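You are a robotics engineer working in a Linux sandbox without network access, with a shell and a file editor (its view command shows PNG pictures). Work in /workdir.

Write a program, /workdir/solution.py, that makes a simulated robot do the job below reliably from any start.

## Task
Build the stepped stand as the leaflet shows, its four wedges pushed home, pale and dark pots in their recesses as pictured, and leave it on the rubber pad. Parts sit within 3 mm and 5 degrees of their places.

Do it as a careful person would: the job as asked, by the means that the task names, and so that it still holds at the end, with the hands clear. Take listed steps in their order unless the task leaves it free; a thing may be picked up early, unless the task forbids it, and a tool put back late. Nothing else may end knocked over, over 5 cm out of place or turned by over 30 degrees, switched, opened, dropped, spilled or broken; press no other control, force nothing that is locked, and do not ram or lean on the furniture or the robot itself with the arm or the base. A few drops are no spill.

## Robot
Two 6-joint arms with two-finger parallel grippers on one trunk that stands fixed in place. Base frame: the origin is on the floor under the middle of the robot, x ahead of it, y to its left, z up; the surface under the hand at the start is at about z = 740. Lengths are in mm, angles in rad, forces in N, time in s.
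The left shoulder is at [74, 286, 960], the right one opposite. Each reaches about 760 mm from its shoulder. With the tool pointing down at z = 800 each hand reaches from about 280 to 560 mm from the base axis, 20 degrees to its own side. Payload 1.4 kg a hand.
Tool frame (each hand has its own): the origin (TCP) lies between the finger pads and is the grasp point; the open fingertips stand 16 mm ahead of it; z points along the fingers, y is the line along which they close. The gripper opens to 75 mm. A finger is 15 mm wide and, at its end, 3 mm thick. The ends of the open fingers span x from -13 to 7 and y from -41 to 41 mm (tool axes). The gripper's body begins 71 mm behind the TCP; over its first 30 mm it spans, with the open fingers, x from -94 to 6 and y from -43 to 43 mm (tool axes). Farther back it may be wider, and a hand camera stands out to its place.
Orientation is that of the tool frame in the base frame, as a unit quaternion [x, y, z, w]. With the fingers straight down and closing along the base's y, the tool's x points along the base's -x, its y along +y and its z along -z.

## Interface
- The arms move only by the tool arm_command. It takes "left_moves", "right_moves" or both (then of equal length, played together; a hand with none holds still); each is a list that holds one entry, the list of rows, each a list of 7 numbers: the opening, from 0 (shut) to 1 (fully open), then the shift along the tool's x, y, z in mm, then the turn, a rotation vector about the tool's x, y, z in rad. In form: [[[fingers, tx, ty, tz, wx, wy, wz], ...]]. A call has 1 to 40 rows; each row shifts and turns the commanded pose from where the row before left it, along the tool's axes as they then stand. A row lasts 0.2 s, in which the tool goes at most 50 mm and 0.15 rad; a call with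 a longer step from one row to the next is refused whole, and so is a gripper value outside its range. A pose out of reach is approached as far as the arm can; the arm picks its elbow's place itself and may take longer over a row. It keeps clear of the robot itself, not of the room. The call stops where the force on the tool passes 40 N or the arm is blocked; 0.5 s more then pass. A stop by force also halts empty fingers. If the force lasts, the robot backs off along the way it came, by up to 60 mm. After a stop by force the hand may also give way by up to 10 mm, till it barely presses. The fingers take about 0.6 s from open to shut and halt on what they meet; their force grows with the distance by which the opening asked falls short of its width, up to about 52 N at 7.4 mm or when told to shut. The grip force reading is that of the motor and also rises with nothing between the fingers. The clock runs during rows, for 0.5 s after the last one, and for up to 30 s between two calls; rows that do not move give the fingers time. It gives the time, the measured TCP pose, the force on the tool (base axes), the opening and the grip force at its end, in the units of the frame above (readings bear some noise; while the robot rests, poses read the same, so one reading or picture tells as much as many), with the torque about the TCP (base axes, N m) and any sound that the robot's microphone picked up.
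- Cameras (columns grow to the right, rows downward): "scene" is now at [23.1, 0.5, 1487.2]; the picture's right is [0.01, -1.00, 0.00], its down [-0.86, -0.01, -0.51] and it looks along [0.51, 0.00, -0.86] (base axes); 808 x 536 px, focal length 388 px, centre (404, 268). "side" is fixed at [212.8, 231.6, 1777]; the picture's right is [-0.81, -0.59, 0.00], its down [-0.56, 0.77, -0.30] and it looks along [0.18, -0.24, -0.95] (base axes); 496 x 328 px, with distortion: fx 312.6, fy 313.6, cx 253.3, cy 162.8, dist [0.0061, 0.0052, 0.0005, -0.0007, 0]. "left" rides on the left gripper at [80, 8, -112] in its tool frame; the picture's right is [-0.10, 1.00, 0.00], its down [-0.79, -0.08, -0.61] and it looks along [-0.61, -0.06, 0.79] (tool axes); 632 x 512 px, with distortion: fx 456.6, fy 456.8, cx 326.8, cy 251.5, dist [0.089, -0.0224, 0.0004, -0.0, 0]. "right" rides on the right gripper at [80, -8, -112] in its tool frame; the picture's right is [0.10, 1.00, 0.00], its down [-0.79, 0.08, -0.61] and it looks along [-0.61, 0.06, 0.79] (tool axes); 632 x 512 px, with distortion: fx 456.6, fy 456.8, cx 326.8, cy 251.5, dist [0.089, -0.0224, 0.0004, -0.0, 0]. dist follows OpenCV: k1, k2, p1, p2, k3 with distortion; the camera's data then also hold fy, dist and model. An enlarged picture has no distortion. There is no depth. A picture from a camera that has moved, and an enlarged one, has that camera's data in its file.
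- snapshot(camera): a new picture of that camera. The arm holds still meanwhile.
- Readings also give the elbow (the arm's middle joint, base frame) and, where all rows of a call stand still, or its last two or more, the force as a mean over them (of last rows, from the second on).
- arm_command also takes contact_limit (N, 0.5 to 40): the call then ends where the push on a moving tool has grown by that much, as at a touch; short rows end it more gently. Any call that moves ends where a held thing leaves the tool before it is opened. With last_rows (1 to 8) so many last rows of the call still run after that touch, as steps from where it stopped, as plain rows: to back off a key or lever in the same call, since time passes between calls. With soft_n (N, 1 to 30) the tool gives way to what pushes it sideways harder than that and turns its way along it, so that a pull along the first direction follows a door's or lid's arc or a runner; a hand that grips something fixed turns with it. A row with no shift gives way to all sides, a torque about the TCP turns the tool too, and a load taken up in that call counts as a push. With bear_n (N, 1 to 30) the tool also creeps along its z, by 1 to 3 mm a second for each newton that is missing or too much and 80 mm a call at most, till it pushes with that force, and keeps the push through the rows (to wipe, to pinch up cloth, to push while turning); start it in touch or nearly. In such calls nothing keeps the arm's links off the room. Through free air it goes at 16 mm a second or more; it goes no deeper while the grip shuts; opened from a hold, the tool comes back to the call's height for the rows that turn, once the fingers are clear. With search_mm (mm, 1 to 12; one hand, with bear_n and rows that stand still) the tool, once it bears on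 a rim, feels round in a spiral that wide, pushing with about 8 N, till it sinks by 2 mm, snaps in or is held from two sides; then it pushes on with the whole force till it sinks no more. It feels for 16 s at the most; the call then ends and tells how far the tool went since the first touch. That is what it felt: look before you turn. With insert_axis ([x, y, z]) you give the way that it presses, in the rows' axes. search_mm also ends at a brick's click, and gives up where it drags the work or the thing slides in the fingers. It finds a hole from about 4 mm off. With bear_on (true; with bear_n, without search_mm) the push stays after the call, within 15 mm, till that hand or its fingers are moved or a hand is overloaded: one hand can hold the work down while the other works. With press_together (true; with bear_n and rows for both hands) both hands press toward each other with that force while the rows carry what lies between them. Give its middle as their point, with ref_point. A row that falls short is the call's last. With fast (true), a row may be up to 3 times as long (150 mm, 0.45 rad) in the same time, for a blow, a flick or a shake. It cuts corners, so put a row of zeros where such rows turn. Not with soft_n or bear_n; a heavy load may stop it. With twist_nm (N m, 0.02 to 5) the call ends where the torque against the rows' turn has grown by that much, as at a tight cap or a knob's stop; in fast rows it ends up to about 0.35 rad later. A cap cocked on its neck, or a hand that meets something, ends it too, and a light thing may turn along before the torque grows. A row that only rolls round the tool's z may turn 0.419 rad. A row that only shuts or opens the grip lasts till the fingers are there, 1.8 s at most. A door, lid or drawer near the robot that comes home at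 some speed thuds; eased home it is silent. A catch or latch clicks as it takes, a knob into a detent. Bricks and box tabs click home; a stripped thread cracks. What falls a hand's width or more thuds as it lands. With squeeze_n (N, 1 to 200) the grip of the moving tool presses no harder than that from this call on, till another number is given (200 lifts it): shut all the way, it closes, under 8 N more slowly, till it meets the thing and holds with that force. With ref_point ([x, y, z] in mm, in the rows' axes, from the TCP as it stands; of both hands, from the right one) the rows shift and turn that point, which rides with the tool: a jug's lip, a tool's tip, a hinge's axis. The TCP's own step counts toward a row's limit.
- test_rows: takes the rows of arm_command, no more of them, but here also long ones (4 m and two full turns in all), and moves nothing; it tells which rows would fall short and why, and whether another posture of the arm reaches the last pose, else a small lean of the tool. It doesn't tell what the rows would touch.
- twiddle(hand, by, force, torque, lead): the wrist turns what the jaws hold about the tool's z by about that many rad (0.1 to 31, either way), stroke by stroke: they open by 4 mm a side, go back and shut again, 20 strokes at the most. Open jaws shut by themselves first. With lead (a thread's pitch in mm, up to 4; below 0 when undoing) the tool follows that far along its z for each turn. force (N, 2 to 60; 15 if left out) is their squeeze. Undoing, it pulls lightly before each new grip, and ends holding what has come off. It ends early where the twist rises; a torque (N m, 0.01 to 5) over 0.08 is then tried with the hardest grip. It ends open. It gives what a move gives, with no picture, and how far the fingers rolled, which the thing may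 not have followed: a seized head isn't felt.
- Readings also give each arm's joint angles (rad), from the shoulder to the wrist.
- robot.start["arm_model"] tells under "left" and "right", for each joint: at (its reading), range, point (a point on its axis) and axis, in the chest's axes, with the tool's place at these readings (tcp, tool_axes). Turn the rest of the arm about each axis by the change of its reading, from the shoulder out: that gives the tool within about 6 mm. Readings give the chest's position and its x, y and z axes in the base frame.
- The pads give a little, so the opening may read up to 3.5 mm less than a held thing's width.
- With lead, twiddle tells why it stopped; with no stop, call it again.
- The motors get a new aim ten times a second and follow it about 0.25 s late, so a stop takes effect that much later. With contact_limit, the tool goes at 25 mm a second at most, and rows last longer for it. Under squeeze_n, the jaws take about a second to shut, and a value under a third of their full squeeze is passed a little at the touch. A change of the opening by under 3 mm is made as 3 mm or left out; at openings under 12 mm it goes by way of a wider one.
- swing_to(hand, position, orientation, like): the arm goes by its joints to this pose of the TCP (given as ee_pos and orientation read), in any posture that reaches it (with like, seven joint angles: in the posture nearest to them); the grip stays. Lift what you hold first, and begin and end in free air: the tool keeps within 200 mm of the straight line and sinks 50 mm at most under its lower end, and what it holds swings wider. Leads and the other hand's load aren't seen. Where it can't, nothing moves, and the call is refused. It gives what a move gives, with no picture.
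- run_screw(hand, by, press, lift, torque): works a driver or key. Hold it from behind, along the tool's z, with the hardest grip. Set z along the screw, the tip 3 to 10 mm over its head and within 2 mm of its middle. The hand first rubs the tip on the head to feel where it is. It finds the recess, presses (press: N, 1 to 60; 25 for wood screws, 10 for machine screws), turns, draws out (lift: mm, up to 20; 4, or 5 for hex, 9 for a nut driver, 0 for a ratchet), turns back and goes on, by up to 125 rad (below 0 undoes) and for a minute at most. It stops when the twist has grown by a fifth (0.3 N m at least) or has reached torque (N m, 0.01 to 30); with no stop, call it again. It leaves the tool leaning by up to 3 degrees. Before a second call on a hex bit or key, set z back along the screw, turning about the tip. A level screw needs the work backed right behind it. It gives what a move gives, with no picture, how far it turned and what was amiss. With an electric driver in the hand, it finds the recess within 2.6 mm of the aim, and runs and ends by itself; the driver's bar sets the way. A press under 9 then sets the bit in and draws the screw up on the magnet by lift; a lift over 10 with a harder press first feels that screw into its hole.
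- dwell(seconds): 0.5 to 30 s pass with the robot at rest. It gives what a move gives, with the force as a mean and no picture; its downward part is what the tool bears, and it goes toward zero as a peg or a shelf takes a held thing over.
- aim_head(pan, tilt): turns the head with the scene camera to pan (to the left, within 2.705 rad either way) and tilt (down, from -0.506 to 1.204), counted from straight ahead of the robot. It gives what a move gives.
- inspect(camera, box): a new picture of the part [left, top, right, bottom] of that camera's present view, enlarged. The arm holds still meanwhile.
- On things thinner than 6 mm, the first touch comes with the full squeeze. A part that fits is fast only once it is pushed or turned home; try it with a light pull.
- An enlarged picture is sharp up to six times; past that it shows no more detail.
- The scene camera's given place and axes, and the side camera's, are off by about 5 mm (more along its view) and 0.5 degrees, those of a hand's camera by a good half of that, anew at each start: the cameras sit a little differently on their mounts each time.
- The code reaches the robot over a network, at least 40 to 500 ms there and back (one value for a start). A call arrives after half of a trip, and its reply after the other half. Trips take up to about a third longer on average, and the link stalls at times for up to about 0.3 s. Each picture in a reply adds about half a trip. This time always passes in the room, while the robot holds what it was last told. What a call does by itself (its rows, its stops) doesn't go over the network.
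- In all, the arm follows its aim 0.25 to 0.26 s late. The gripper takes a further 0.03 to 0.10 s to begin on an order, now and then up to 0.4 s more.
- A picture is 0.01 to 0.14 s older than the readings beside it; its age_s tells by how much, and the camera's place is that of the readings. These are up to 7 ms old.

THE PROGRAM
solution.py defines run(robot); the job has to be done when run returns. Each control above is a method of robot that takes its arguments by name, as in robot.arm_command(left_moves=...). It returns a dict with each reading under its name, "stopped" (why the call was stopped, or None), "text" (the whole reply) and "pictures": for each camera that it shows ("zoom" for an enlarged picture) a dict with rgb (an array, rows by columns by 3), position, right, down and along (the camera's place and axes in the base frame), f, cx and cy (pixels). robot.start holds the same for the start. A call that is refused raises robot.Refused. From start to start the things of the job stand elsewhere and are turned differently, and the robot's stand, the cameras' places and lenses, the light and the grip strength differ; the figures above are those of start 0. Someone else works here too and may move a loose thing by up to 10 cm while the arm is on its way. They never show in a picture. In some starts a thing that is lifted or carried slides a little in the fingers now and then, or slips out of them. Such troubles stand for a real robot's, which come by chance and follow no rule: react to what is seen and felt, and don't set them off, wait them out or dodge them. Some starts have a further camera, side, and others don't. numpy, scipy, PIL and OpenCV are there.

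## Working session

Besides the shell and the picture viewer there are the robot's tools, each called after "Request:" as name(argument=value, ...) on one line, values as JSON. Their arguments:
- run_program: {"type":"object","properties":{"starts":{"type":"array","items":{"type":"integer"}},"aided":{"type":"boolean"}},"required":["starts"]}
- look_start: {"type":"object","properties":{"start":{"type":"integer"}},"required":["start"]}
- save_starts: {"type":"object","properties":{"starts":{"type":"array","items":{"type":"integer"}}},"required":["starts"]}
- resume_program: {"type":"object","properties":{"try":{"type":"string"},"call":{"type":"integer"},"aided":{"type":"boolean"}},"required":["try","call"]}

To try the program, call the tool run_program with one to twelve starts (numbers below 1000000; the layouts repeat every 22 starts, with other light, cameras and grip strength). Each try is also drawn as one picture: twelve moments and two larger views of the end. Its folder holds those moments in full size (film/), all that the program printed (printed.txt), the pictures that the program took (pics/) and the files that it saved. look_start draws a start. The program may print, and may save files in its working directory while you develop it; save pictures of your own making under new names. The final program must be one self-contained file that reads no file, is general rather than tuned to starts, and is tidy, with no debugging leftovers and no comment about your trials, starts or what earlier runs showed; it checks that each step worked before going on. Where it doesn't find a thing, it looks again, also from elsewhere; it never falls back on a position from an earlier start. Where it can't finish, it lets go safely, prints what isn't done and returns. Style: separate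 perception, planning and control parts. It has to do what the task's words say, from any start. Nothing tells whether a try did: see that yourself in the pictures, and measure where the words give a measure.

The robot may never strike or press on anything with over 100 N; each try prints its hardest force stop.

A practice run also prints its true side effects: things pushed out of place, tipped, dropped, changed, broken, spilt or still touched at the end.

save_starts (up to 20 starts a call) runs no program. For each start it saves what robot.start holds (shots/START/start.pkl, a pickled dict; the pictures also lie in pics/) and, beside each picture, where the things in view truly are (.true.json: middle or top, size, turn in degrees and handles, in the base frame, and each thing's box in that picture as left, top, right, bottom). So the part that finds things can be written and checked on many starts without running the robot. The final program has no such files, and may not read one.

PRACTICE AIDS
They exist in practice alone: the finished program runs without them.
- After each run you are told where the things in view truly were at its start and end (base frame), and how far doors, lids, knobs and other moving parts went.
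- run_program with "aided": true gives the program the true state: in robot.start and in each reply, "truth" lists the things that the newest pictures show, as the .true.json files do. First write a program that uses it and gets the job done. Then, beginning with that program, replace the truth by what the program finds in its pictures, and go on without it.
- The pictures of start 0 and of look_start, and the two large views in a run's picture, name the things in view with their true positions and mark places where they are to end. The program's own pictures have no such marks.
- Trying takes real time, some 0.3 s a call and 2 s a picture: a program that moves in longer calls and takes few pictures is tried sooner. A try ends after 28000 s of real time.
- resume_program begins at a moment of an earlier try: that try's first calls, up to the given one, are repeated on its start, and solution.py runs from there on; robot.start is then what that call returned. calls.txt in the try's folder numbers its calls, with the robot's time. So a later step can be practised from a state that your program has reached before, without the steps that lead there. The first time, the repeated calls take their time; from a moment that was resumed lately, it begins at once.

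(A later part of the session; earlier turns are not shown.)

```bash
cd /workdir && cat src/f_eyes.py src/e_find.py src/d_vision.py
```

```text
# ---------------------------------------------------------------- perception: the room as the cameras show it

class Trouble(Exception):
    """A step did not work out."""


ON_TABLE = spread((2.5, 2.5, 0.02), (0.02, 0.02, 2.0))
FIXED = spread(0.05, 0.01)


def camera_pose(picture):
    u, _, vt = np.linalg.svd(np.array([picture["right"], picture["down"], picture["along"]], float).T)
    return pose(picture["position"], u @ vt)


def corners_of(bodies):
    return np.vstack([b.at(b.shape.corners) for b in bodies])


class World:
    """The bodies that have been seen, and the fences round what is only to be kept clear of."""

    def __init__(self):
        self.fixtures, self.parts, self.fences = [], [], []
        self.pad = None

    def things(self):
        return self.fixtures + self.parts

    def of(self, shape):
        return [b for b in self.things() if b.shape is shape]

    def set_pad(self, T):
        self.pad = Body("pad", PAD, T, doubt=FIXED)
        self.fixtures = [self.pad, Body("table", TABLE, np.eye(4), self.pad)]
        self.fences = [Body("fence", Shape([solid]), np.eye(4), self.pad) for solid in (
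            block((-400, 520), (-480, -443), (-40, 700)), block((510, 550), (-450, 700), (-40, 700)),
            block((-170, 520), (395, 560), (-40, 40)), block((-170, 520), (550, 700), (-40, 220)))]
        self.fences.append(Body("trunk", Shape([block((-80, 150), (-405, 405), (600, 893))]), np.eye(4)))


class Eyes:
    """Takes pictures, finds the parts in them and keeps their poses up to date."""

    def __init__(self, rig, world):
        self.rig, self.world = rig, world
        self.head = self.wide = None

    def face(self, point):
        """Turns the head to a place on the table."""
        self.rig.call("aim_head", pan=math.atan2(point[1], point[0]), tilt=1.04)
        picture = self.rig.picture("scene")
        self.head = Body("head", None, camera_pose(picture), doubt=spread((5, 5, 8), 0.5))
        self.wide = View(picture, self.head)

    def scene_view(self, points):
        """The scene camera's picture, enlarged round some points."""
        pixels = self.wide.project(points)[0]
        low, high = pixels.min(0) - 4, pixels.max(0) + 4
        half = max(((high - low) / self.wide.size).max(), 1 / 6) * self.wide.size / 2
        half = np.minimum(half, self.wide.size / 2)
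        middle = np.clip((low + high) / 2, half, self.wide.size - half)
        return View(self.rig.picture("scene", [int(v) for v in (*(middle - half), *(middle + half))]), self.head)

    def hand_view(self, arm):
        return View(self.rig.picture(arm.side), arm.camera)

    def tiles(self, low, high):
        """Enlarged views that cover a rectangle of the table."""
        xs, ys = (np.linspace(a, b, 1 + math.ceil((b - a) / size)) for a, b, size in zip(low, high, (280, 400)))
        return [self.scene_view(block(x, y, (TABLE_Z, TABLE_Z + 60))) for x in zip(xs, xs[1:]) for y in zip(ys, ys[1:])]

    def fit(self, views, seen, free):
        room = self.world.things() + [b for b in seen if b not in self.world.things() and b.shape.tint != DARK]
        fingers = [f for arm in self.rig.arms for f in arm.fingers]
        screens = [b for arm in self.rig.arms for b in arm.links + [arm.tool]]
        return Fit(views, seen, free, room + fingers, screens).solve()

    def wary_fit(self, views, seen, free):
        """A fit that takes the bodies to be undisturbed, unless one that doesn't explains the pictures clearly better."""
        doubts, fits = [b.doubt for b in free], []
        for share in (0.005, 1.0):
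            for body, doubt in zip(free, doubts):
                body.doubt = doubt + share * body.surprise
            fits.append(self.fit(views, seen, free))
            fits[-1].undo()
        for body, doubt in zip(free, doubts):
            body.doubt = doubt
        calm, wide = (np.array([strength * (count >= 10) for count, strength in map(fit.support, [None, *free])]) for fit in fits)
        best = fits[int((wide - calm).max() > 0.12 and (wide - calm).sum() > 0.1)]
        best.redo()
        return best

    @staticmethod
    def confirms(fit, body, least=0.5):
        count, strength = fit.support(body)
        return count >= (12 if body.shape is WEDGE else 25) and strength >= least

    def search(self, views, low, high, name, shape, rest, turns, count=1, doubt=ON_TABLE, least=0.5):
        """Up to so many new bodies of one shape in a rectangle of the table."""
        found = []
        apart = max(15, 0.6 * np.ptp(apply(rest, shape.corners), axis=0)[:2].min())
        for score, T in Overhead(views, low, high).candidates(shape, rest, np.radians(turns), count + 4, apart):
            body = Body(name, shape, T, doubt=doubt)
            if len(found) == count or score < 0.25:
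                break
            if any(overlap(body, other) > 5 for other in self.world.parts + found):
                continue
            fit = self.fit(views, [body], [body])
            if self.confirms(fit, body, least):
                fit.keep()
                found.append(body)
        return found

    def calibrate_head(self, views):
        """Sets the scene camera's pose by the pad and the parts that lie or stand about it."""
        parts = self.world.parts
        for _ in range(2):
            self.head.doubt = spread((5, 5, 8), 0.5)
            for part in parts:
                part.doubt = ON_TABLE
            self.fit(views, [self.world.pad] + parts, [self.head] + parts).keep()

    def calibrate_hand(self, arm, pictures):
        """Sets a hand camera's pose by its own fingers, seen at several openings."""
        camera = Body("camera", None, arm.camera.local, doubt=arm.camera.doubt)
        for picture, opening in pictures:
            fingers = [Body("finger", shape, T) for shape, T in finger_poses(opening)]
            fit = Fit([View(picture, camera)], fingers, [camera], fingers).solve()
            if fit.support()[1] < 0.5:
                fit.undo()
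            else:
                fit.keep()
                camera.doubt = 2 * camera.doubt
        arm.camera.local = camera.local

    def look(self, arm, free=(), need=None, scene=None):
        """Measures the hand and some bodies against all that the hand's camera sees, and the scene camera round the
        given points. Tells whether the bodies needed were there; if not, nothing is changed."""
        views = [self.hand_view(arm)] + ([] if scene is None else [self.scene_view(scene)])
        near = [b for b in self.world.things() if b.shape is not TABLE and b.shape is not LEAFLET
                and np.linalg.norm(b.at(b.shape.middle) - arm.tool.T[:3, 3]) < 330]
        arm.tool.doubt = arm.calibration.tool_doubt()
        fit = self.wary_fit(views, near, [arm.tool, *free])
        count, strength = fit.support(view=views[0])
        good = count >= 60 and strength >= 0.5 and all(self.confirms(fit, b) for b in (free if need is None else need))
        if good:
            fit.keep()
            seen = arm.tool.T
            arm.calibration.learn(seen, arm.tool.doubt)
        else:
            fit.undo()
        arm.refresh()
        return good

    def check(self, bodies, need=None):
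        """Measures some bodies with the scene camera alone; tells whether they were there."""
        fit = self.wary_fit([self.scene_view(corners_of(bodies))], bodies, bodies)
        good = all(self.confirms(fit, b) for b in (bodies if need is None else need))
        if good:
            fit.keep()
        else:
            fit.undo()
        return good

    def misses(self, view, body):
        """Whether a view has a clear sight of a body's place and doesn't show it there."""
        doubt, body.doubt = body.doubt, 0.5 * ON_TABLE
        fit = self.fit([view], [body], [body])
        fit.undo()
        body.doubt = doubt
        return fit.support(body)[0] >= 25 and not self.confirms(fit, body)

    def shade(self, view, body):
        """How light a body looks in a view."""
        inside = np.random.default_rng(0).uniform(0.8 * body.shape.low, 0.8 * body.shape.high, (300, 3))
        points, room = body.at(inside), self.world.things() + [b for arm in self.rig.arms for b in arm.bodies()]
        points = points[first_hits(view.camera.T[:3, 3], points, room)[1] == room.index(body)]
        return float(np.median(view.sample(view.tones, view.project(points)[0][None]).mean(-1)))


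# ---------------------------------------------------------------- perception: searching the table for a shape

class Overhead:
    """The edges that some views show, laid onto level planes over a rectangle of the table."""

    STEP = 1.5

    def __init__(self, views, low, high):
        self.views, self.low = views, np.asarray(low, float)
        xs, ys = (np.arange(a, b, self.STEP) for a, b in zip(low, high))
        self.cells = np.stack(np.meshgrid(xs, ys, indexing="ij"), -1)
        self.fields = {}

    def field(self, z):
        """Edge strength as a complex number whose angle is twice the direction across the edge."""
        if z not in self.fields:
            points = np.dstack([self.cells, np.full(self.cells.shape[:2], float(z))])
            field, finest = np.zeros(points.shape[:2], np.complex64), np.zeros(points.shape[:2])
            for view in self.views:
                pixels, depth = view.project(points)
                detail = np.where(view.shows(points, margin=8), view.focal[0] / np.maximum(depth, 1), 0)
                blur = max(0.3, 0.4 * self.STEP * detail.max())
                tones = view.sample(cv2.GaussianBlur(view.tones, (0, 0), blur), pixels)
                dx, dy = np.gradient(tones, axis=(0, 1))
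                slope = dx + 1j * dy
                twice = slope.mean(2) ** 2 + 4 * (slope @ (1, -0.7, -0.3)) ** 2
                field = np.where(detail > finest, twice / (np.abs(twice) + 0.06 ** 2), field)
                finest = np.maximum(detail, finest)
            self.fields[z] = field.astype(np.complex64)
        return self.fields[z]

    def candidates(self, shape, rest, turns, count, apart):
        """The likeliest poses of a shape that rests like this, over the given turns about the vertical."""
        points, tangents = shape.edges
        points, tangents = apply(rest, points), tangents @ rest[:3, :3].T
        eye = np.array([0, 0, 1e5])
        depth = first_hits(eye, points, [Body("", shape, rest)])[0]
        keep = (np.abs(tangents[:, 2]) < 0.3) & (depth > eye[2] - points[:, 2] - 1.5)
        keep = np.random.default_rng(0).permutation(np.flatnonzero(keep))[:160]
        points, weights = points[keep], tangents[keep, 1] ** 2 - tangents[keep, 0] ** 2
        levels = np.rint(points[:, 2] / 2).astype(int) * 2
        rim = int(np.linalg.norm(points[:, :2], axis=1).max() / self.STEP) + 2
        rows, columns = self.cells.shape[:2]
        best, best_turn = np.full((rows, columns), -1.0, np.float32), np.zeros((rows, columns))
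        for turn in turns:
            offsets = np.rint((points @ rot(Z * turn).T)[:, :2] / self.STEP).astype(int) + rim
            score = np.zeros((rows, columns), np.float32)
            for z in np.unique(levels):
                along = np.pad((self.field(z) * np.complex64(np.exp(-2j * turn))).real, rim)
                for (i, j), weight in zip(offsets[levels == z], weights[levels == z]):
                    (np.add if weight > 0 else np.subtract)(score, along[i:i + rows, j:j + columns], out=score)
            best_turn[score > best] = turn
            best = np.maximum(best, score)
        found = []
        for _ in range(count):
            at = np.unravel_index(best.argmax(), best.shape)
            found.append((float(best[at]) / len(points), pose((*self.cells[at], 0), rot(Z * best_turn[at])) @ rest))
            best[np.linalg.norm(self.cells - self.cells[at], axis=-1) < apart] = -1
        return found


# ---------------------------------------------------------------- perception: fitting solids to pictures

def spread(shift, turn):
    """Covariance of a pose from standard deviations in mm and degrees along its own axes."""
    return np.diag(np.concatenate([np.broadcast_to(shift, 3), np.radians(np.broadcast_to(turn, 3))]).astype(float) ** 2)


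def hinged(doubt, point):
    """The same covariance with its turns taken about a point of the body."""
    lever = np.block([[np.eye(3), skew(point)], [np.zeros((3, 3)), np.eye(3)]])
    return lever @ doubt @ lever.T


class Body:
    """A rigid thing. Its pose is held relative to what carries it. Two covariances along its own axes tell how well
    that pose is known (doubt) and how far it goes off if the thing is disturbed (surprise)."""

    surprise = np.zeros((6, 6))

    def __init__(self, name, shape, local, parent=None, doubt=None):
        self.name, self.shape, self.local, self.parent = name, shape, local, parent
        self.doubt = spread(0.1, 0.02) if doubt is None else doubt

    @property
    def T(self):
        return self.local if self.parent is None else self.parent.T @ self.local

    @T.setter
    def T(self, T):
        self.local = T if self.parent is None else inv(self.parent.T) @ T

    def attach(self, parent):
        T, self.parent = self.T, parent
        self.T = T

    def chain(self):
        return [self] + (self.parent.chain() if self.parent else [])

    def at(self, point):
        return apply(self.T, point)


class View:
    """One picture with its lens; the camera is a body."""

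    def __init__(self, picture, camera):
        self.camera = camera
        self.rgb = np.asarray(picture["rgb"])
        self.size = np.array(self.rgb.shape[1::-1])
        self.focal = np.array([picture["f"], picture.get("fy", picture["f"])], float)
        self.centre = np.array([picture["cx"], picture["cy"]], float) - 0.5
        self.dist = np.array(picture.get("dist", np.zeros(5)), float)
        self.tones = np.log(cv2.GaussianBlur(self.rgb.astype(np.float32), (0, 0), 0.9) + 12)

    def project(self, points):
        """Pixels of points in the room, and their depths."""
        q = apply(inv(self.camera.T), points)
        depth = np.maximum(q[..., 2], 1e-3)
        x, y = np.clip(q[..., 0] / depth, -2, 2), np.clip(q[..., 1] / depth, -2, 2)
        k1, k2, p1, p2, k3 = self.dist
        r2 = np.minimum(x * x + y * y, 1.5)
        gain = 1 + r2 * (k1 + r2 * (k2 + r2 * k3))
        bent = np.stack([x * gain + 2 * p1 * x * y + p2 * (r2 + 2 * x * x),
                         y * gain + 2 * p2 * x * y + p1 * (r2 + 2 * y * y)], -1)
        return bent * self.focal + self.centre, q[..., 2]

    def shows(self, points, margin=4):
        pixels, depth = self.project(points)
        return (depth > 20) & (pixels > margin).all(-1) & (pixels < self.size - 1 - margin).all(-1)

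    def sample(self, image, pixels):
        pixels = pixels.astype(np.float32)
        return cv2.remap(image, pixels[..., 0], pixels[..., 1], cv2.INTER_LINEAR, borderMode=cv2.BORDER_REPLICATE)


def first_hits(origin, targets, bodies):
    """For rays through the targets: the distance to the first body met, its index and the normal there."""
    rays = targets - origin
    rays /= np.linalg.norm(rays, axis=1, keepdims=True)
    nearest, which, normals = np.full(len(rays), np.inf), np.full(len(rays), -1), np.zeros_like(rays)
    for index, body in enumerate(bodies):
        T, shape = body.T, body.shape
        start, local = apply(inv(T), origin), rays @ T[:3, :3]
        with np.errstate(divide="ignore", invalid="ignore"):
            a, b = (shape.low - start) / local, (shape.high - start) / local
        entry, leave = np.minimum(a, b).max(1), np.maximum(a, b).min(1)
        near = np.flatnonzero((entry <= leave) & (leave > 0) & (entry < nearest))
        if len(near):
            t, n = shape.pierce(start, local[near])
            closer = t < nearest[near]
            near = near[closer]
            nearest[near], which[near], normals[near] = t[closer], index, n[closer] @ T[:3, :3].T
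    return nearest, which, normals


class Trace:
    """The creases of one body that one view should show, and the edges that the picture has across them."""

    def __init__(self, view, body, room, screens):
        self.view, self.body = view, body
        local, tangents = body.shape.edges
        T, eye = body.T, view.camera.T[:3, 3]
        points, tangents = apply(T, local), tangents @ T[:3, :3].T
        keep = np.flatnonzero(view.shows(points, margin=6))
        if len(keep):
            reach = np.linalg.norm(points[keep] - eye, axis=1)
            keep = keep[first_hits(eye, points[keep], room + screens)[0] > reach - 0.5]
        points, tangents = points[keep], tangents[keep]
        sight = points - eye
        reach = np.linalg.norm(sight, axis=1, keepdims=True)
        across = np.cross(sight / reach, tangents)
        lie = np.linalg.norm(across, axis=1, keepdims=True)
        pixel = across / np.maximum(lie, 1e-6) * reach / view.focal[0]
        good = lie[:, 0] > 0.15
        self.warmer = self.brighter = self.telling = np.zeros(0)
        if len(keep):
            sides = [first_hits(eye, points + k * pixel, room) for k in (-2.8, -0.3, 0.3, 2.8)]
            for (_, b0, n0), (_, b1, n1) in (sides[:2], sides[2:]):
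                good &= (b0 == b1) & (np.linalg.norm(n0 - n1, axis=1) < 0.3)
            (d0, b0, n0), (d1, b1, n1) = sides[1:3]
            tints = np.array([b.shape.tint for b in room] + [np.nan])
            contrast = np.nan_to_num(np.sign(tints[b1] - tints[b0]))
            self.warmer = contrast * (np.minimum(tints[b0], tints[b1]) < WOOD)
            self.telling = np.where(contrast == 0, 0.3, 1.0)
            rise = n1[:, 2] - n0[:, 2]
            self.brighter = np.where((tints[b0] == tints[b1]) & (np.abs(rise) > 0.5), np.sign(rise), 0)
            if body.shape.tint == DARK:
                self.brighter = np.where(tints[b0] == DARK, 1, 0) - (tints[b1] == DARK)
                good &= self.brighter != 0
            good &= (tints[b0] != tints[b1]) | (np.linalg.norm(n0 - n1, axis=1) > 0.4)
        self.local = local[keep][good]
        self.warmer, self.brighter, self.telling = self.warmer[good], self.brighter[good], self.telling[good]
        points, tangents, pixel = points[good], tangents[good], pixel[good]
        self.start = view.project(points)[0]
        along = view.project(points + 0.1 * tangents)[0] - self.start
        self.along = along / np.linalg.norm(along, axis=1, keepdims=True)
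        self.normal = self.along[:, ::-1] * (1, -1)
        self.normal *= np.sign(((view.project(points + pixel)[0] - self.start) * self.normal).sum(1))[:, None]

    def __len__(self):
        return len(self.local)

    def linearise(self, free):
        """Each point's present offset along its normal, and how that changes with the free bodies' poses."""
        points = self.body.at(self.local)
        pixels = self.view.project(points)[0]
        pull = np.stack([((self.view.project(points + 0.05 * e)[0] - pixels) * self.normal).sum(1)
                         for e in np.eye(3)], 1) / 0.05
        J = np.zeros((len(points), 6 * len(free)))
        for i, body in enumerate(free):
            sign = (body in self.body.chain()) - (body in self.view.camera.chain())
            if sign:
                T = body.T
                J[:, 6 * i:6 * i + 6] = sign * np.hstack([pull @ T[:3, :3], np.cross(points - T[:3, 3], pull) @ T[:3, :3]])
        return ((pixels - self.start) * self.normal).sum(1), J

    def scan(self, radius):
        """Edge strength (0 to 1) along each normal, kept at its peaks only, and the peaks' exact places."""
        steps = np.arange(-radius - 2, radius + 3)
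        line = self.start[:, None] + steps[None, :, None] * self.normal[:, None]
        tones = np.mean([self.view.sample(self.view.tones, line + k * self.along[:, None]) for k in (-2, 0, 2)], 0)
        slope = (tones[:, 2:] - tones[:, :-2]) / 2
        light, warmth = slope.mean(2), slope[..., 0] - 0.7 * slope[..., 1] - 0.3 * slope[..., 2]
        size = np.sqrt(light ** 2 + 4 * warmth ** 2)
        before, here, after = size[:, :-2], size[:, 1:-1], size[:, 2:]
        peak = (here >= before) & (here > after)
        place = steps[2:-2] + np.where(peak, 0.5 * (before - after) / np.minimum(before - 2 * here + after, -1e-9), 0)
        wrong = (warmth[:, 1:-1] * self.warmer[:, None] < -0.002) | (light[:, 1:-1] * self.brighter[:, None] < 0)
        strength = here ** 2 / (here ** 2 + 0.03 ** 2)
        return np.where(peak, strength * np.where(wrong, 0.25, 1.0), 0), place


class Fit:
    """Moves the free bodies, within their doubts, until the creases of the seen ones lie on the pictures' edges."""

    def __init__(self, views, seen, free, room, screens=()):
        self.views, self.seen, self.free = views, seen, free
        self.room, self.screens = list(room), list(screens)
        self.origins = [b.local.copy() for b in free]
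        self.prior = block_diag(*(b.doubt for b in free))
        self.state = np.zeros(6 * len(free))
        self.posterior = self.prior
        self.traces = []

    def _set(self, state):
        self.state = state
        for body, origin, d in zip(self.free, self.origins, state.reshape(-1, 6)):
            body.local = origin @ pose(d[:3], rot(d[3:]))

    def _gather(self, radius=None):
        traces = (Trace(v, b, self.room, self.screens) for v in self.views for b in self.seen)
        self.traces = [t for t in traces if len(t) >= 4]
        if not self.traces:
            return False
        self.J = np.vstack([t.linearise(self.free)[1] for t in self.traces])
        self.unsure = np.sqrt(((self.J @ self.prior) * self.J).sum(1))
        self.radius = radius or int(np.clip(3 * np.percentile(self.unsure, 90) + 4, 6, 90))
        self.strength, self.place = (np.vstack(a) for a in zip(*(t.scan(self.radius) for t in self.traces)))
        self.share = np.concatenate([np.full(len(t), min(1.0, math.sqrt(40 / len(t)))) for t in self.traces])
        return True

    def _match(self, offset, width):
        """The best edge near each point: how far off it is and how much it counts."""
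        miss = self.place - offset[:, None]
        vote = self.strength * np.exp(-0.5 * (miss / width) ** 2)
        rows, best = np.arange(len(miss)), vote.argmax(1)
        return miss[rows, best], vote[rows, best]

    def _descend(self, step, widths):
        stiffness = np.linalg.inv(self.prior)
        for width in widths:
            miss, vote = self._match(self.J @ step, width)
            weighted = self.J.T * (vote * self.share / max(0.8, 0.7 * width) ** 2)
            posterior = np.linalg.inv(weighted @ self.J + stiffness)
            step = step + posterior @ (weighted @ miss - stiffness @ (self.state + step))
        total = self.state + step
        score = self._match(self.J @ step, 1.2)[1] @ self.share - 0.5 * total @ stiffness @ total
        return score, step, posterior

    def _guesses(self, count):
        """The most promising of many random poses drawn from the prior."""
        rng = np.random.default_rng(0)
        rows = rng.permutation(len(self.J))[:400]
        J, root = self.J[rows], np.linalg.cholesky(self.prior)
        scale = max(1.5, 0.22 * np.median(self.unsure))
        draws = rng.standard_normal((count, len(root))) * rng.uniform(0.5, 1.4, (count, 1))
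        for shrink in (1.0, 0.5):
            width = max(1.5, scale * shrink)
            span = np.arange(-self.radius, self.radius + 1)
            soft = np.max([np.roll(self.strength[rows], k, 1) * math.exp(-0.5 * (k / width) ** 2)
                           for k in range(-int(2 * width), int(2 * width) + 1)], 0)
            soft -= soft.mean(1, keepdims=True)
            columns = np.rint(draws @ (J @ root).T).astype(int) + self.radius
            gain = soft[np.arange(len(rows)), np.clip(columns, 0, len(span) - 1)] * ((columns >= 0) & (columns < len(span)))
            order = np.argsort(0.5 * (draws ** 2).sum(1) - gain @ self.share[rows])
            best = draws[order[:12]]
            draws = np.vstack([best, np.repeat(best, count // 24, 0)
                               + 0.22 * rng.standard_normal((count // 24 * 12, len(root)))])
        return best[:8] @ root.T, width

    def solve(self):
        if not self._gather():
            return self
        starts, width = [np.zeros_like(self.state)], 2.0
        if np.percentile(self.unsure, 80) > 2:
            guesses, width = self._guesses(3000)
            starts += list(guesses)
        widths = list(np.geomspace(1.5 * width, 1.2, 7))
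        self._set(self.state + max((self._descend(s, widths) for s in starts), key=lambda r: r[0])[1])
        for widths in ((2.0, 1.6, 1.3, 1.0, 1.0), (1.2, 1.0, 0.9, 0.9)):
            if self._gather(radius=6):
                _, step, self.posterior = self._descend(np.zeros_like(self.state), widths)
                self._set(self.state + step)
                self.votes = self._match(self.J @ step, 1.2)[1]
        return self

    def support(self, body=None, view=None):
        """How many crease points were in sight, and their mean edge strength; those between like colours count less."""
        weights = [(body in [None] + t.body.chain() and view in (None, t.view)) * t.telling for t in self.traces]
        weights = np.concatenate(weights + [[]])
        count = np.count_nonzero(weights)
        return count, float(self.votes @ weights / weights.sum()) if count else 0.0

    def keep(self):
        for i, body in enumerate(self.free):
            body.doubt = self.posterior[6 * i:6 * i + 6, 6 * i:6 * i + 6] + spread(0.03, 0.01)

    def undo(self):
        self.found = self.state
        self._set(np.zeros_like(self.state))

    def redo(self):
        self._set(self.found)
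```

```bash
cd /workdir && cat src/a_geom.py src/b_kin.py src/c_shapes.py
```

```text
import functools
import itertools
import math

import cv2
import numpy as np
from scipy.linalg import block_diag
from scipy.sparse.csgraph import dijkstra
from scipy.spatial import ConvexHull
from scipy.spatial.distance import cdist
from scipy.spatial.transform import Rotation

X, Y, Z = np.eye(3)


def unit(v):
    v = np.asarray(v, float)
    return v / np.linalg.norm(v)


def rot(v):
    """Rotation matrix of a rotation vector."""
    return cv2.Rodrigues(np.asarray(v, float))[0]


def rotvec(R):
    return Rotation.from_matrix(R[:3, :3]).as_rotvec()


def pose(p=(0, 0, 0), R=None):
    T = np.eye(4)
    T[:3, 3] = p
    if R is not None:
        T[:3, :3] = R
    return T


def inv(T):
    R = T[:3, :3].T
    return pose(-R @ T[:3, 3], R)


def apply(T, points):
    return np.asarray(points, float) @ T[:3, :3].T + T[:3, 3]


def shifted(T, d):
    """The pose moved by d in the outer frame."""
    return pose(T[:3, 3] + np.asarray(d, float), T[:3, :3])


def turned(T, w, about):
    """The pose turned by the rotation vector w about a point, both in the outer frame."""
    R = rot(w)
    return pose(about + R @ (T[:3, 3] - about), R @ T[:3, :3])


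def gap(A, B):
    """Shift and turn, in the outer frame, that take pose A to pose B."""
    return B[:3, 3] - A[:3, 3], rotvec(B[:3, :3] @ A[:3, :3].T)


def between(A, B, s):
    d, w = gap(A, B)
    return pose(A[:3, 3] + s * d, rot(s * w) @ A[:3, :3])


def yaw_of(T):
    return math.atan2(T[1, 0], T[0, 0])


def wrap(a, period=2 * math.pi):
    return (a + period / 2) % period - period / 2


class Kinematics:
    """Closed-form kinematics of one arm: a yaw joint, three pitch joints and a two-joint wrist."""

    def __init__(self, model, chest):
        keep = [0, 1, 3, 4, 5, 6]
        self.at = np.array(model["at"])[keep]
        self.limits = np.array(model["range"])[keep]
        self.points = np.array(model["point"])[keep] + chest
        self.axes = np.array([unit(model["axis"][i]) for i in keep])
        u, _, vt = np.linalg.svd(np.array(model["tool_axes"]).T)
        self.home = pose(np.array(model["tcp"]) + chest, u @ vt)
        p, a = self.points, self.axes
        wrist = p[4] + a[4] * ((p[5] - p[4]) @ a[4])
        self.wrist_in_tool = apply(inv(self.home), wrist)
        self.base = p[0]
        out = np.cross(a[1], Z)
        self.shoulder = np.array([(p[1] - p[0]) @ out, p[1][2]])
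        self.lengths = [np.linalg.norm(v) for v in (p[2] - p[1], p[3] - p[2], wrist - p[3])]
        self.bend = math.atan2((p[3] - p[2]) @ out, (p[3] - p[2])[2]) - self.at[1] - self.at[2]
        self.signs = np.sign([a[0][2], a[4] @ out, -a[5] @ self.home[:3, 2]])

    def frames(self, q):
        """The motion of each link from the model's posture to posture q."""
        T, result = np.eye(4), []
        for p, a, angle in zip(self.points, self.axes, np.asarray(q) - self.at):
            R = rot(a * angle)
            T = T @ pose(p - R @ p, R)
            result.append(T)
        return result

    def forward(self, q):
        return self.frames(q)[-1] @ self.home

    def joint_places(self, q):
        return np.array([apply(T, p) for T, p in zip(self.frames(q), self.points)])

    def jacobian(self, q):
        frames = self.frames(q)
        tcp = (frames[-1] @ self.home)[:3, 3]
        axes = np.array([T[:3, :3] @ a for T, a in zip(frames, self.axes)])
        places = np.array([apply(T, p) for T, p in zip(frames, self.points)])
        return np.vstack([np.cross(axes, tcp - places).T, axes.T])

    def inverse(self, T):
        """Joint angles for a tool pose, or None where it is too far or too near."""
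        wrist = apply(T, self.wrist_in_tool)
        dx, dy = wrist[:2] - self.base[:2]
        heading = math.atan2(dy, dx)
        out = np.array([math.cos(heading), math.sin(heading), 0.0])
        side = np.array([-out[1], out[0], 0.0])
        z = T[:3, 2]
        pitch = math.atan2(z @ out, z[2]) % (2 * math.pi)
        upper, fore, drop = self.lengths
        r = math.hypot(dx, dy) - self.shoulder[0] - drop * math.sin(pitch)
        h = wrist[2] - self.shoulder[1] - drop * math.cos(pitch)
        c = (r * r + h * h - upper ** 2 - fore ** 2) / (2 * upper * fore)
        if abs(c) >= 1:
            return None
        elbow = math.acos(c)
        q2 = math.atan2(r, h) - math.atan2(fore * math.sin(elbow), upper + fore * c)
        q3 = elbow - self.bend
        swing = math.asin(max(-1.0, min(1.0, z @ side)))
        back = math.cos(pitch) * out - math.sin(pitch) * Z
        roll = math.atan2(np.cross(back, T[:3, 0]) @ z, back @ T[:3, 0])
        return np.array([self.signs[0] * heading, q2, q3, pitch - q2 - q3,
                         math.pi / 2 + self.signs[1] * swing, -self.signs[2] * roll])

    def slack(self, q):
        """How far, in rad, a posture keeps from the joints' ends; below 0 if there is none."""
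        if q is None:
            return -1.0
        straight = 0.5 * (q[2] + self.bend - 0.15)
        return float(min((q - self.limits[:, 0]).min(), (self.limits[:, 1] - q).min(), straight))


def skew(v):
    return np.cross(np.eye(3), v)


class Calibration:
    """What lies between an arm's readings and its true tool pose, learnt from what the hand's camera sees.

    The state holds a shift and a turn of the base, the joints' offsets, a shift of the tool, and a local rest that
    fades as the arm moves on."""

    BACKLASH = 0.002
    LOCAL = np.array([0.7] * 3 + [0.0028] * 3)

    def __init__(self, kinematics, usual):
        self.kin = kinematics
        self.state = np.zeros(21)
        self.state[7] = 0.008
        spreads = np.r_[5.0, 5.0, 3.0, 0.006, 0.006, 0.01, 0.009, 0.012, 0.016, 0.035, 0.03, 0.045, [2.0] * 3, self.LOCAL]
        mix = np.eye(21)
        mix[:3, 8:12] = -kinematics.jacobian(usual)[:3, 2:]
        self.doubt = (mix * spreads ** 2) @ mix.T
        self.play = 0.0
        self.q = self.read = None

    def follow(self, q, read):
        """Takes in a new reading."""
        if self.q is not None:
            self.play = float(np.clip(self.play - (q[0] - self.q[0]), -self.BACKLASH, self.BACKLASH))
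            d, w = gap(self.read, read)
            way = np.linalg.norm(d) / 80 + np.linalg.norm(w) / 0.4
            fade = np.r_[np.ones(15), [math.exp(-way - 0.1) if way else 1.0] * 6]
            self.state *= fade
            self.doubt *= np.outer(fade, fade)
            self.doubt[15:, 15:] += np.diag((1 - fade[15:] ** 2) * self.LOCAL ** 2)
        self.q, self.read = q, read

    def _parts(self):
        x, base = self.state, self.kin.base
        offsets = x[6:12] + np.eye(6)[0] * self.play
        return shifted(turned(np.eye(4), x[3:6], base), x[:3]), offsets, pose(x[12:15] + x[15:18], rot(x[18:]))

    def true_pose(self):
        base, offsets, tool = self._parts()
        return base @ self.kin.forward(self.q + offsets) @ inv(self.kin.forward(self.q)) @ self.read @ tool

    def posture_for(self, T):
        """The joint readings at which the tool truly has this pose, or None."""
        base, offsets, tool = self._parts()
        q = self.kin.inverse(inv(base) @ T @ inv(tool))
        return None if q is None else q - offsets

    def _sensitivity(self):
        back = block_diag(*[self.read[:3, :3].T] * 2)
        base = np.block([[np.eye(3), -skew(self.read[:3, 3] - self.kin.base)], [np.zeros((3, 3)), np.eye(3)]])
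        return np.hstack([back @ base, back @ self.kin.jacobian(self.q), np.eye(6)[:, :3], np.eye(6)])

    def tool_doubt(self):
        A = self._sensitivity()
        return A @ self.doubt @ A.T

    def learn(self, seen, doubt):
        """Takes in where a fit, begun from true_pose and tool_doubt, has put the tool, and its remaining doubt."""
        A, before = self._sensitivity(), self.tool_doubt()
        gain = self.doubt @ A.T @ np.linalg.inv(before)
        for _ in range(2):
            error = inv(self.true_pose()) @ seen
            self.state += gain @ np.r_[error[:3, 3], rotvec(error)]
        self.doubt -= gain @ (before - doubt) @ gain.T


# ---------------------------------------------------------------- the kit and the robot as solids

FACES = np.array([(0, 3, 2, 1), (4, 5, 6, 7), (0, 1, 5, 4), (1, 2, 6, 5), (2, 3, 7, 6), (3, 0, 4, 7)])
RIDGES = [(i, (i + 1) % 4) for i in range(4)] + [(4 + i, 4 + (i + 1) % 4) for i in range(4)] \
    + [(i, i + 4) for i in range(4)]
RED_WOOD, WOOD, GREY, DARK, GREEN = 2, 1, 0, -0.01, -1


def prism(quad, axis, low, high):
    """A four-cornered outline drawn out along an axis."""
    return np.array([np.insert(np.asarray(c, float), axis, level) for level in (low, high) for c in quad])


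def block(x, y, z):
    return prism([(x[0], y[0]), (x[1], y[0]), (x[1], y[1]), (x[0], y[1])], 2, *z)


def loft(*levels):
    """Solids between rectangles (x range, y range, z) stacked along z."""
    rings = [block(x, y, (z, z))[:4] for x, y, z in levels]
    return [np.vstack(pair) for pair in zip(rings, rings[1:])]


def mirrored(solids, axis):
    flip = np.where(np.arange(3) == axis, -1.0, 1.0)
    return list(solids) + [s * flip for s in solids]


def planes_of(solids):
    quads = solids[:, FACES]
    normals = np.cross(quads[:, :, 2] - quads[:, :, 0], quads[:, :, 3] - quads[:, :, 1])
    normals /= np.linalg.norm(normals, axis=-1, keepdims=True)
    middles = quads.mean(2)
    normals *= np.sign(((middles - solids.mean(1)[:, None]) * normals).sum(-1))[..., None]
    return normals, (normals * middles).sum(-1)


class Shape:
    """A union of convex six-sided solids."""

    def __init__(self, solids, tint=WOOD, spacing=4.0, hull=None, folds=1):
        self.solids = np.array(solids, float)
        self.symmetries = [pose(R=rot(Z * 2 * math.pi * k / folds)) for k in range(folds)]
        self.normals, self.offsets = planes_of(self.solids)
        self.tint, self.spacing = tint, spacing
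        corners = self.solids.reshape(-1, 3)
        self.low, self.high = corners.min(0), corners.max(0)
        self.middle = (self.low + self.high) / 2
        self.corners = block(*zip(self.low, self.high))
        self.hull = hull or self

    def heft(self):
        """The weight in N, if it is of light wood, and where that acts."""
        volumes = np.array([ConvexHull(solid).volume for solid in self.solids])
        return 5e-6 * volumes.sum(), volumes @ self.solids.mean(1) / volumes.sum()

    def distance(self, points):
        """A lower bound of the distance from the shape; below 0 inside."""
        heights = points @ self.normals.reshape(-1, 3).T - self.offsets.ravel()
        return heights.reshape(len(points), -1, 6).max(2).min(1)

    def pierce(self, origin, rays):
        """How far along each ray it first meets the shape, and the normal there."""
        slope = (rays @ self.normals.reshape(-1, 3).T).reshape(len(rays), -1, 6)
        slope = np.where(np.abs(slope) < 1e-9, 1e-9, slope)
        t = (self.offsets - self.normals @ origin) / slope
        entries = np.where(slope < 0, t, -np.inf)
        entry, leave = entries.max(2), np.where(slope > 0, t, np.inf).min(2)
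        entry = np.where((entry <= leave) & (entry > 0), entry, np.inf)
        rows, solid = np.arange(len(rays)), entry.argmin(1)
        return entry[rows, solid], self.normals[solid, entries[rows, solid].argmax(1)]

    def _ridge_points(self, spacing, ends):
        points, tangents = [], []
        for solid in self.solids:
            for i, j in RIDGES:
                run = solid[j] - solid[i]
                n = max(1, round(np.linalg.norm(run) / spacing))
                s = np.linspace(0, 1, n + 1) if ends else (np.arange(n) + 0.5) / n
                points.append(solid[i] + s[:, None] * run)
                tangents.append(np.tile(unit(run), (len(s), 1)))
        return np.vstack(points), np.vstack(tangents)

    def edges(self):
        """Points on the creases of the surface, with the creases' directions."""
        points, tangents = self._ridge_points(self.spacing, ends=False)
        u = np.cross(tangents, (0.37, 0.59, 0.72))
        u /= np.linalg.norm(u, axis=1, keepdims=True)
        v = np.cross(tangents, u)
        inside = np.mean([self.distance(points + 0.1 * (math.cos(a) * u + math.sin(a) * v)) < 1e-6
                          for a in np.linspace(0, 2 * math.pi, 24, endpoint=False)], axis=0)
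        crease = np.flatnonzero((np.abs(inside - 0.5) > 0.1) & (inside < 0.9))
        _, first = np.unique(np.round(points[crease], 1), axis=0, return_index=True)
        return points[crease[first]], tangents[crease[first]]

    def outline(self):
        """Points along all ridges, for clearance tests."""
        points, _ = self._ridge_points(9.0, ends=True)
        _, first = np.unique(np.round(points / 3), axis=0, return_index=True)
        return points[first]


TABLE_Z, PAD_Z = 740.0, 744.0
BOARD_Y = 86.0
STEP_X, STEP_Z = (-74.5, -12.5, 49.5), (58.0, 90.0, 122.0)
MORTISE_X, MORTISE_Z = (-64.5, 59.5), 28.0
POST_X, SLOT_Z = 93.0, 183.0
TENON_END, TENON, DROOP = 124.0, 44.0, 5.7
RECESS_Y, RECESS_Z = 40.0, 6.0
NOTCH_DEPTH = 10.0
PALE_SIDE = (1, -1, 1)
WEDGE_TAPER, WEDGE_HOME, SLOT_END = 5.7, 18.5, 107.7


def board_shape():
    def slab(x, z):
        return block(x, (-6, 6), z)

    a, b = MORTISE_X
    low, high = MORTISE_Z - 7, MORTISE_Z + 7.3
    solids = [slab((-105.5, 105.5), (0, low)), slab((-105.5, 105.5), (high, STEP_Z[0]))]
    solids += [slab(x, (low, high)) for x in ((-105.5, a - 10.8), (a + 10.8, b - 10.8), (b + 10.8, 105.5))]
    solids += [slab((STEP_X[i] - 31, 105.5), STEP_Z[i - 1:i + 1]) for i in (1, 2)]
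    for x, z in zip(STEP_X, STEP_Z):
        solids += loft(*(((x - half, x + half), (-6, 6), z + up) for half, up in ((10, 0), (10, 8), (8, 10))))
    solids += [slab((80.5, 105.5), (STEP_Z[2], SLOT_Z))]
    prong = loft(*(((half, 12.5), (-6, 6), z) for half, z in ((3.8, SLOT_Z), (3.8, 202), (5.2, 205))))
    solids += [s + (POST_X, 0, 0) for s in mirrored(prong, 0)]
    return Shape(solids)


def stretcher_shape():
    z = (-6, 6)
    end = [block((-10, 10), (80, 91), z), block((-10, 10), (SLOT_END, 121), z),
           prism([(-10, 121), (10, 121), (7, TENON_END), (-7, TENON_END)], 2, *z)]
    end += mirrored([block((4.2, 10), (91, SLOT_END), z)], 0)
    return Shape([block((-16, 16), (-80, 80), z)] + mirrored(end, 1), spacing=3.0, folds=2)


def shelf_shape():
    x, z = (-29, 29), (0, 10)
    half = [block(x, (60, BOARD_Y - 6.8), z), block(x, (BOARD_Y + 6.8, 108), z), block((-20, 20), (20, 60), (0, RECESS_Z))]
    half += mirrored([block((20, 29), (20, 60), z), block((10.8, 29), (BOARD_Y - 6.8, BOARD_Y + 6.8), z)], 0)
    return Shape([block(x, (-20, 20), z)] + mirrored(half, 1), folds=2)


def sign_shape():
    x, z = (-3, 3), (0, NOTCH_DEPTH)
    return Shape([block(x, (-108, 108), (NOTCH_DEPTH, 45.3)), block(x, (7 - BOARD_Y, BOARD_Y - 7), z)]
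                 + mirrored([block(x, (BOARD_Y + 7, 108), z)], 1), GREEN)


def pot_shape():
    def half(z):
        return 18 + 6 * z / 55

    def panel(low, high):
        """A piece of one wall between two levels (y range, z)."""
        return loft(*(((half(z) - 4, half(z)), y, z) for y, z in (low, high)))

    rim = 50.0
    wall = panel(((-half(0), half(0)), 0), ((-half(rim), half(rim)), rim))
    wall += mirrored(panel(((half(rim) - 10, half(rim)), rim), ((half(55) - 4, half(55)), 55)), 1)
    solids = [s @ rot(Z * k * math.pi / 2).T for k in range(4) for s in wall]
    solids.append(block((-17, 17), (-17, 17), (0, 4)))
    return Shape(solids, spacing=3.0, hull=Shape(loft(*(((-half(z), half(z)),) * 2 + (z,) for z in (0, 55)))), folds=4)


BOARD, STRETCHER, SHELF, SIGN, POT = board_shape(), stretcher_shape(), shelf_shape(), sign_shape(), pot_shape()
WEDGE = Shape(loft(((-6, 6), (-3.5, 3.5), 0), ((-10, 10), (-3.5, 3.5), 40)), RED_WOOD, 1.5, folds=2)
PAD = Shape([block((-125, 125), (-135, 135), (-4, 0))], GREY, spacing=5.0)
TABLE = Shape([block((-170, 520), (-450, 1200), (-40, -4))], GREEN)
RACK = Shape([block((-80, 80.5), y, (0, z)) for y, z in (((-44, 44), 5), ((-44, -32.8), 20), ((-19.2, 19.2), 20), ((32.8, 44), 20))])
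WEDGE_HOLDER = Shape([block((-18, 18), (-66, 66), (0, 18))])
SIGN_HOLDER = Shape([block((-16, 16), (-50, 50), (0, 5))] + mirrored([block((3.8, 16), (-50, 50), (0, 16.7))], 0))
LEAFLET = Shape([prism([(0, 0), (3, 0), (146, 268), (143, 268)], 1, -210, 210)], GREY, spacing=8.0)


def finger_shape(side):
    levels = ((-7.2, 2.4, 16), (-9.9, 3.2, 13), (-18.2, 4.8, 4), (-24.5, 6.3, -6), (-31.3, 10, -18), (-47.3, 19.4, -40),
              (-97, 30, -59), (-97, 30, -70))
    shape = Shape(np.array(loft(*(((back, 5), (0.48, outer), z) for back, outer, z in levels))) * (1, side, 1), DARK, 1.0)
    points, tangents = shape.edges
    shape.edges = points[points[:, 2] > -30], tangents[points[:, 2] > -30]
    return shape


def palm_shape(side):
    """The gripper's body with its motor and the camera on its stalk."""
    lens = block((-12, 12), (-12, 12), (-32, 2)) @ rot(Y * -0.655).T + (80, 8 * side, -112)
    return Shape([block((-97, 6), (-45, 45), (-92, -60)), block((-75, -13), (-31, 31), (-200, -92)),
                  block((-13, 80), (-14, 14), (-134, -118)), lens], GREY)


def link_solids(kinematics):
    """The upper arm, the forearm and the wrist link, each with its pose in the model's posture."""
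    joints = [*kinematics.points[1:4], apply(kinematics.home, kinematics.wrist_in_tool)]
    widths = (((-36, 36), (-36, 36), 42), ((-95, 36), (-40, 36), 39), ((-72, 36), (-72, 32), 36))
    solids = []
    for a, b, (near, far, half) in zip(joints, joints[1:], widths):
        side, along = kinematics.axes[1], unit(b - a)
        shape = Shape(loft((near, (-half, half), -36), (far, (2 - half, half - 2), np.linalg.norm(b - a) + 33)), GREY)
        solids.append((shape, pose(a, np.array([np.cross(side, along), side, along]).T)))
    return solids


FINGERS = finger_shape(1), finger_shape(-1)
```

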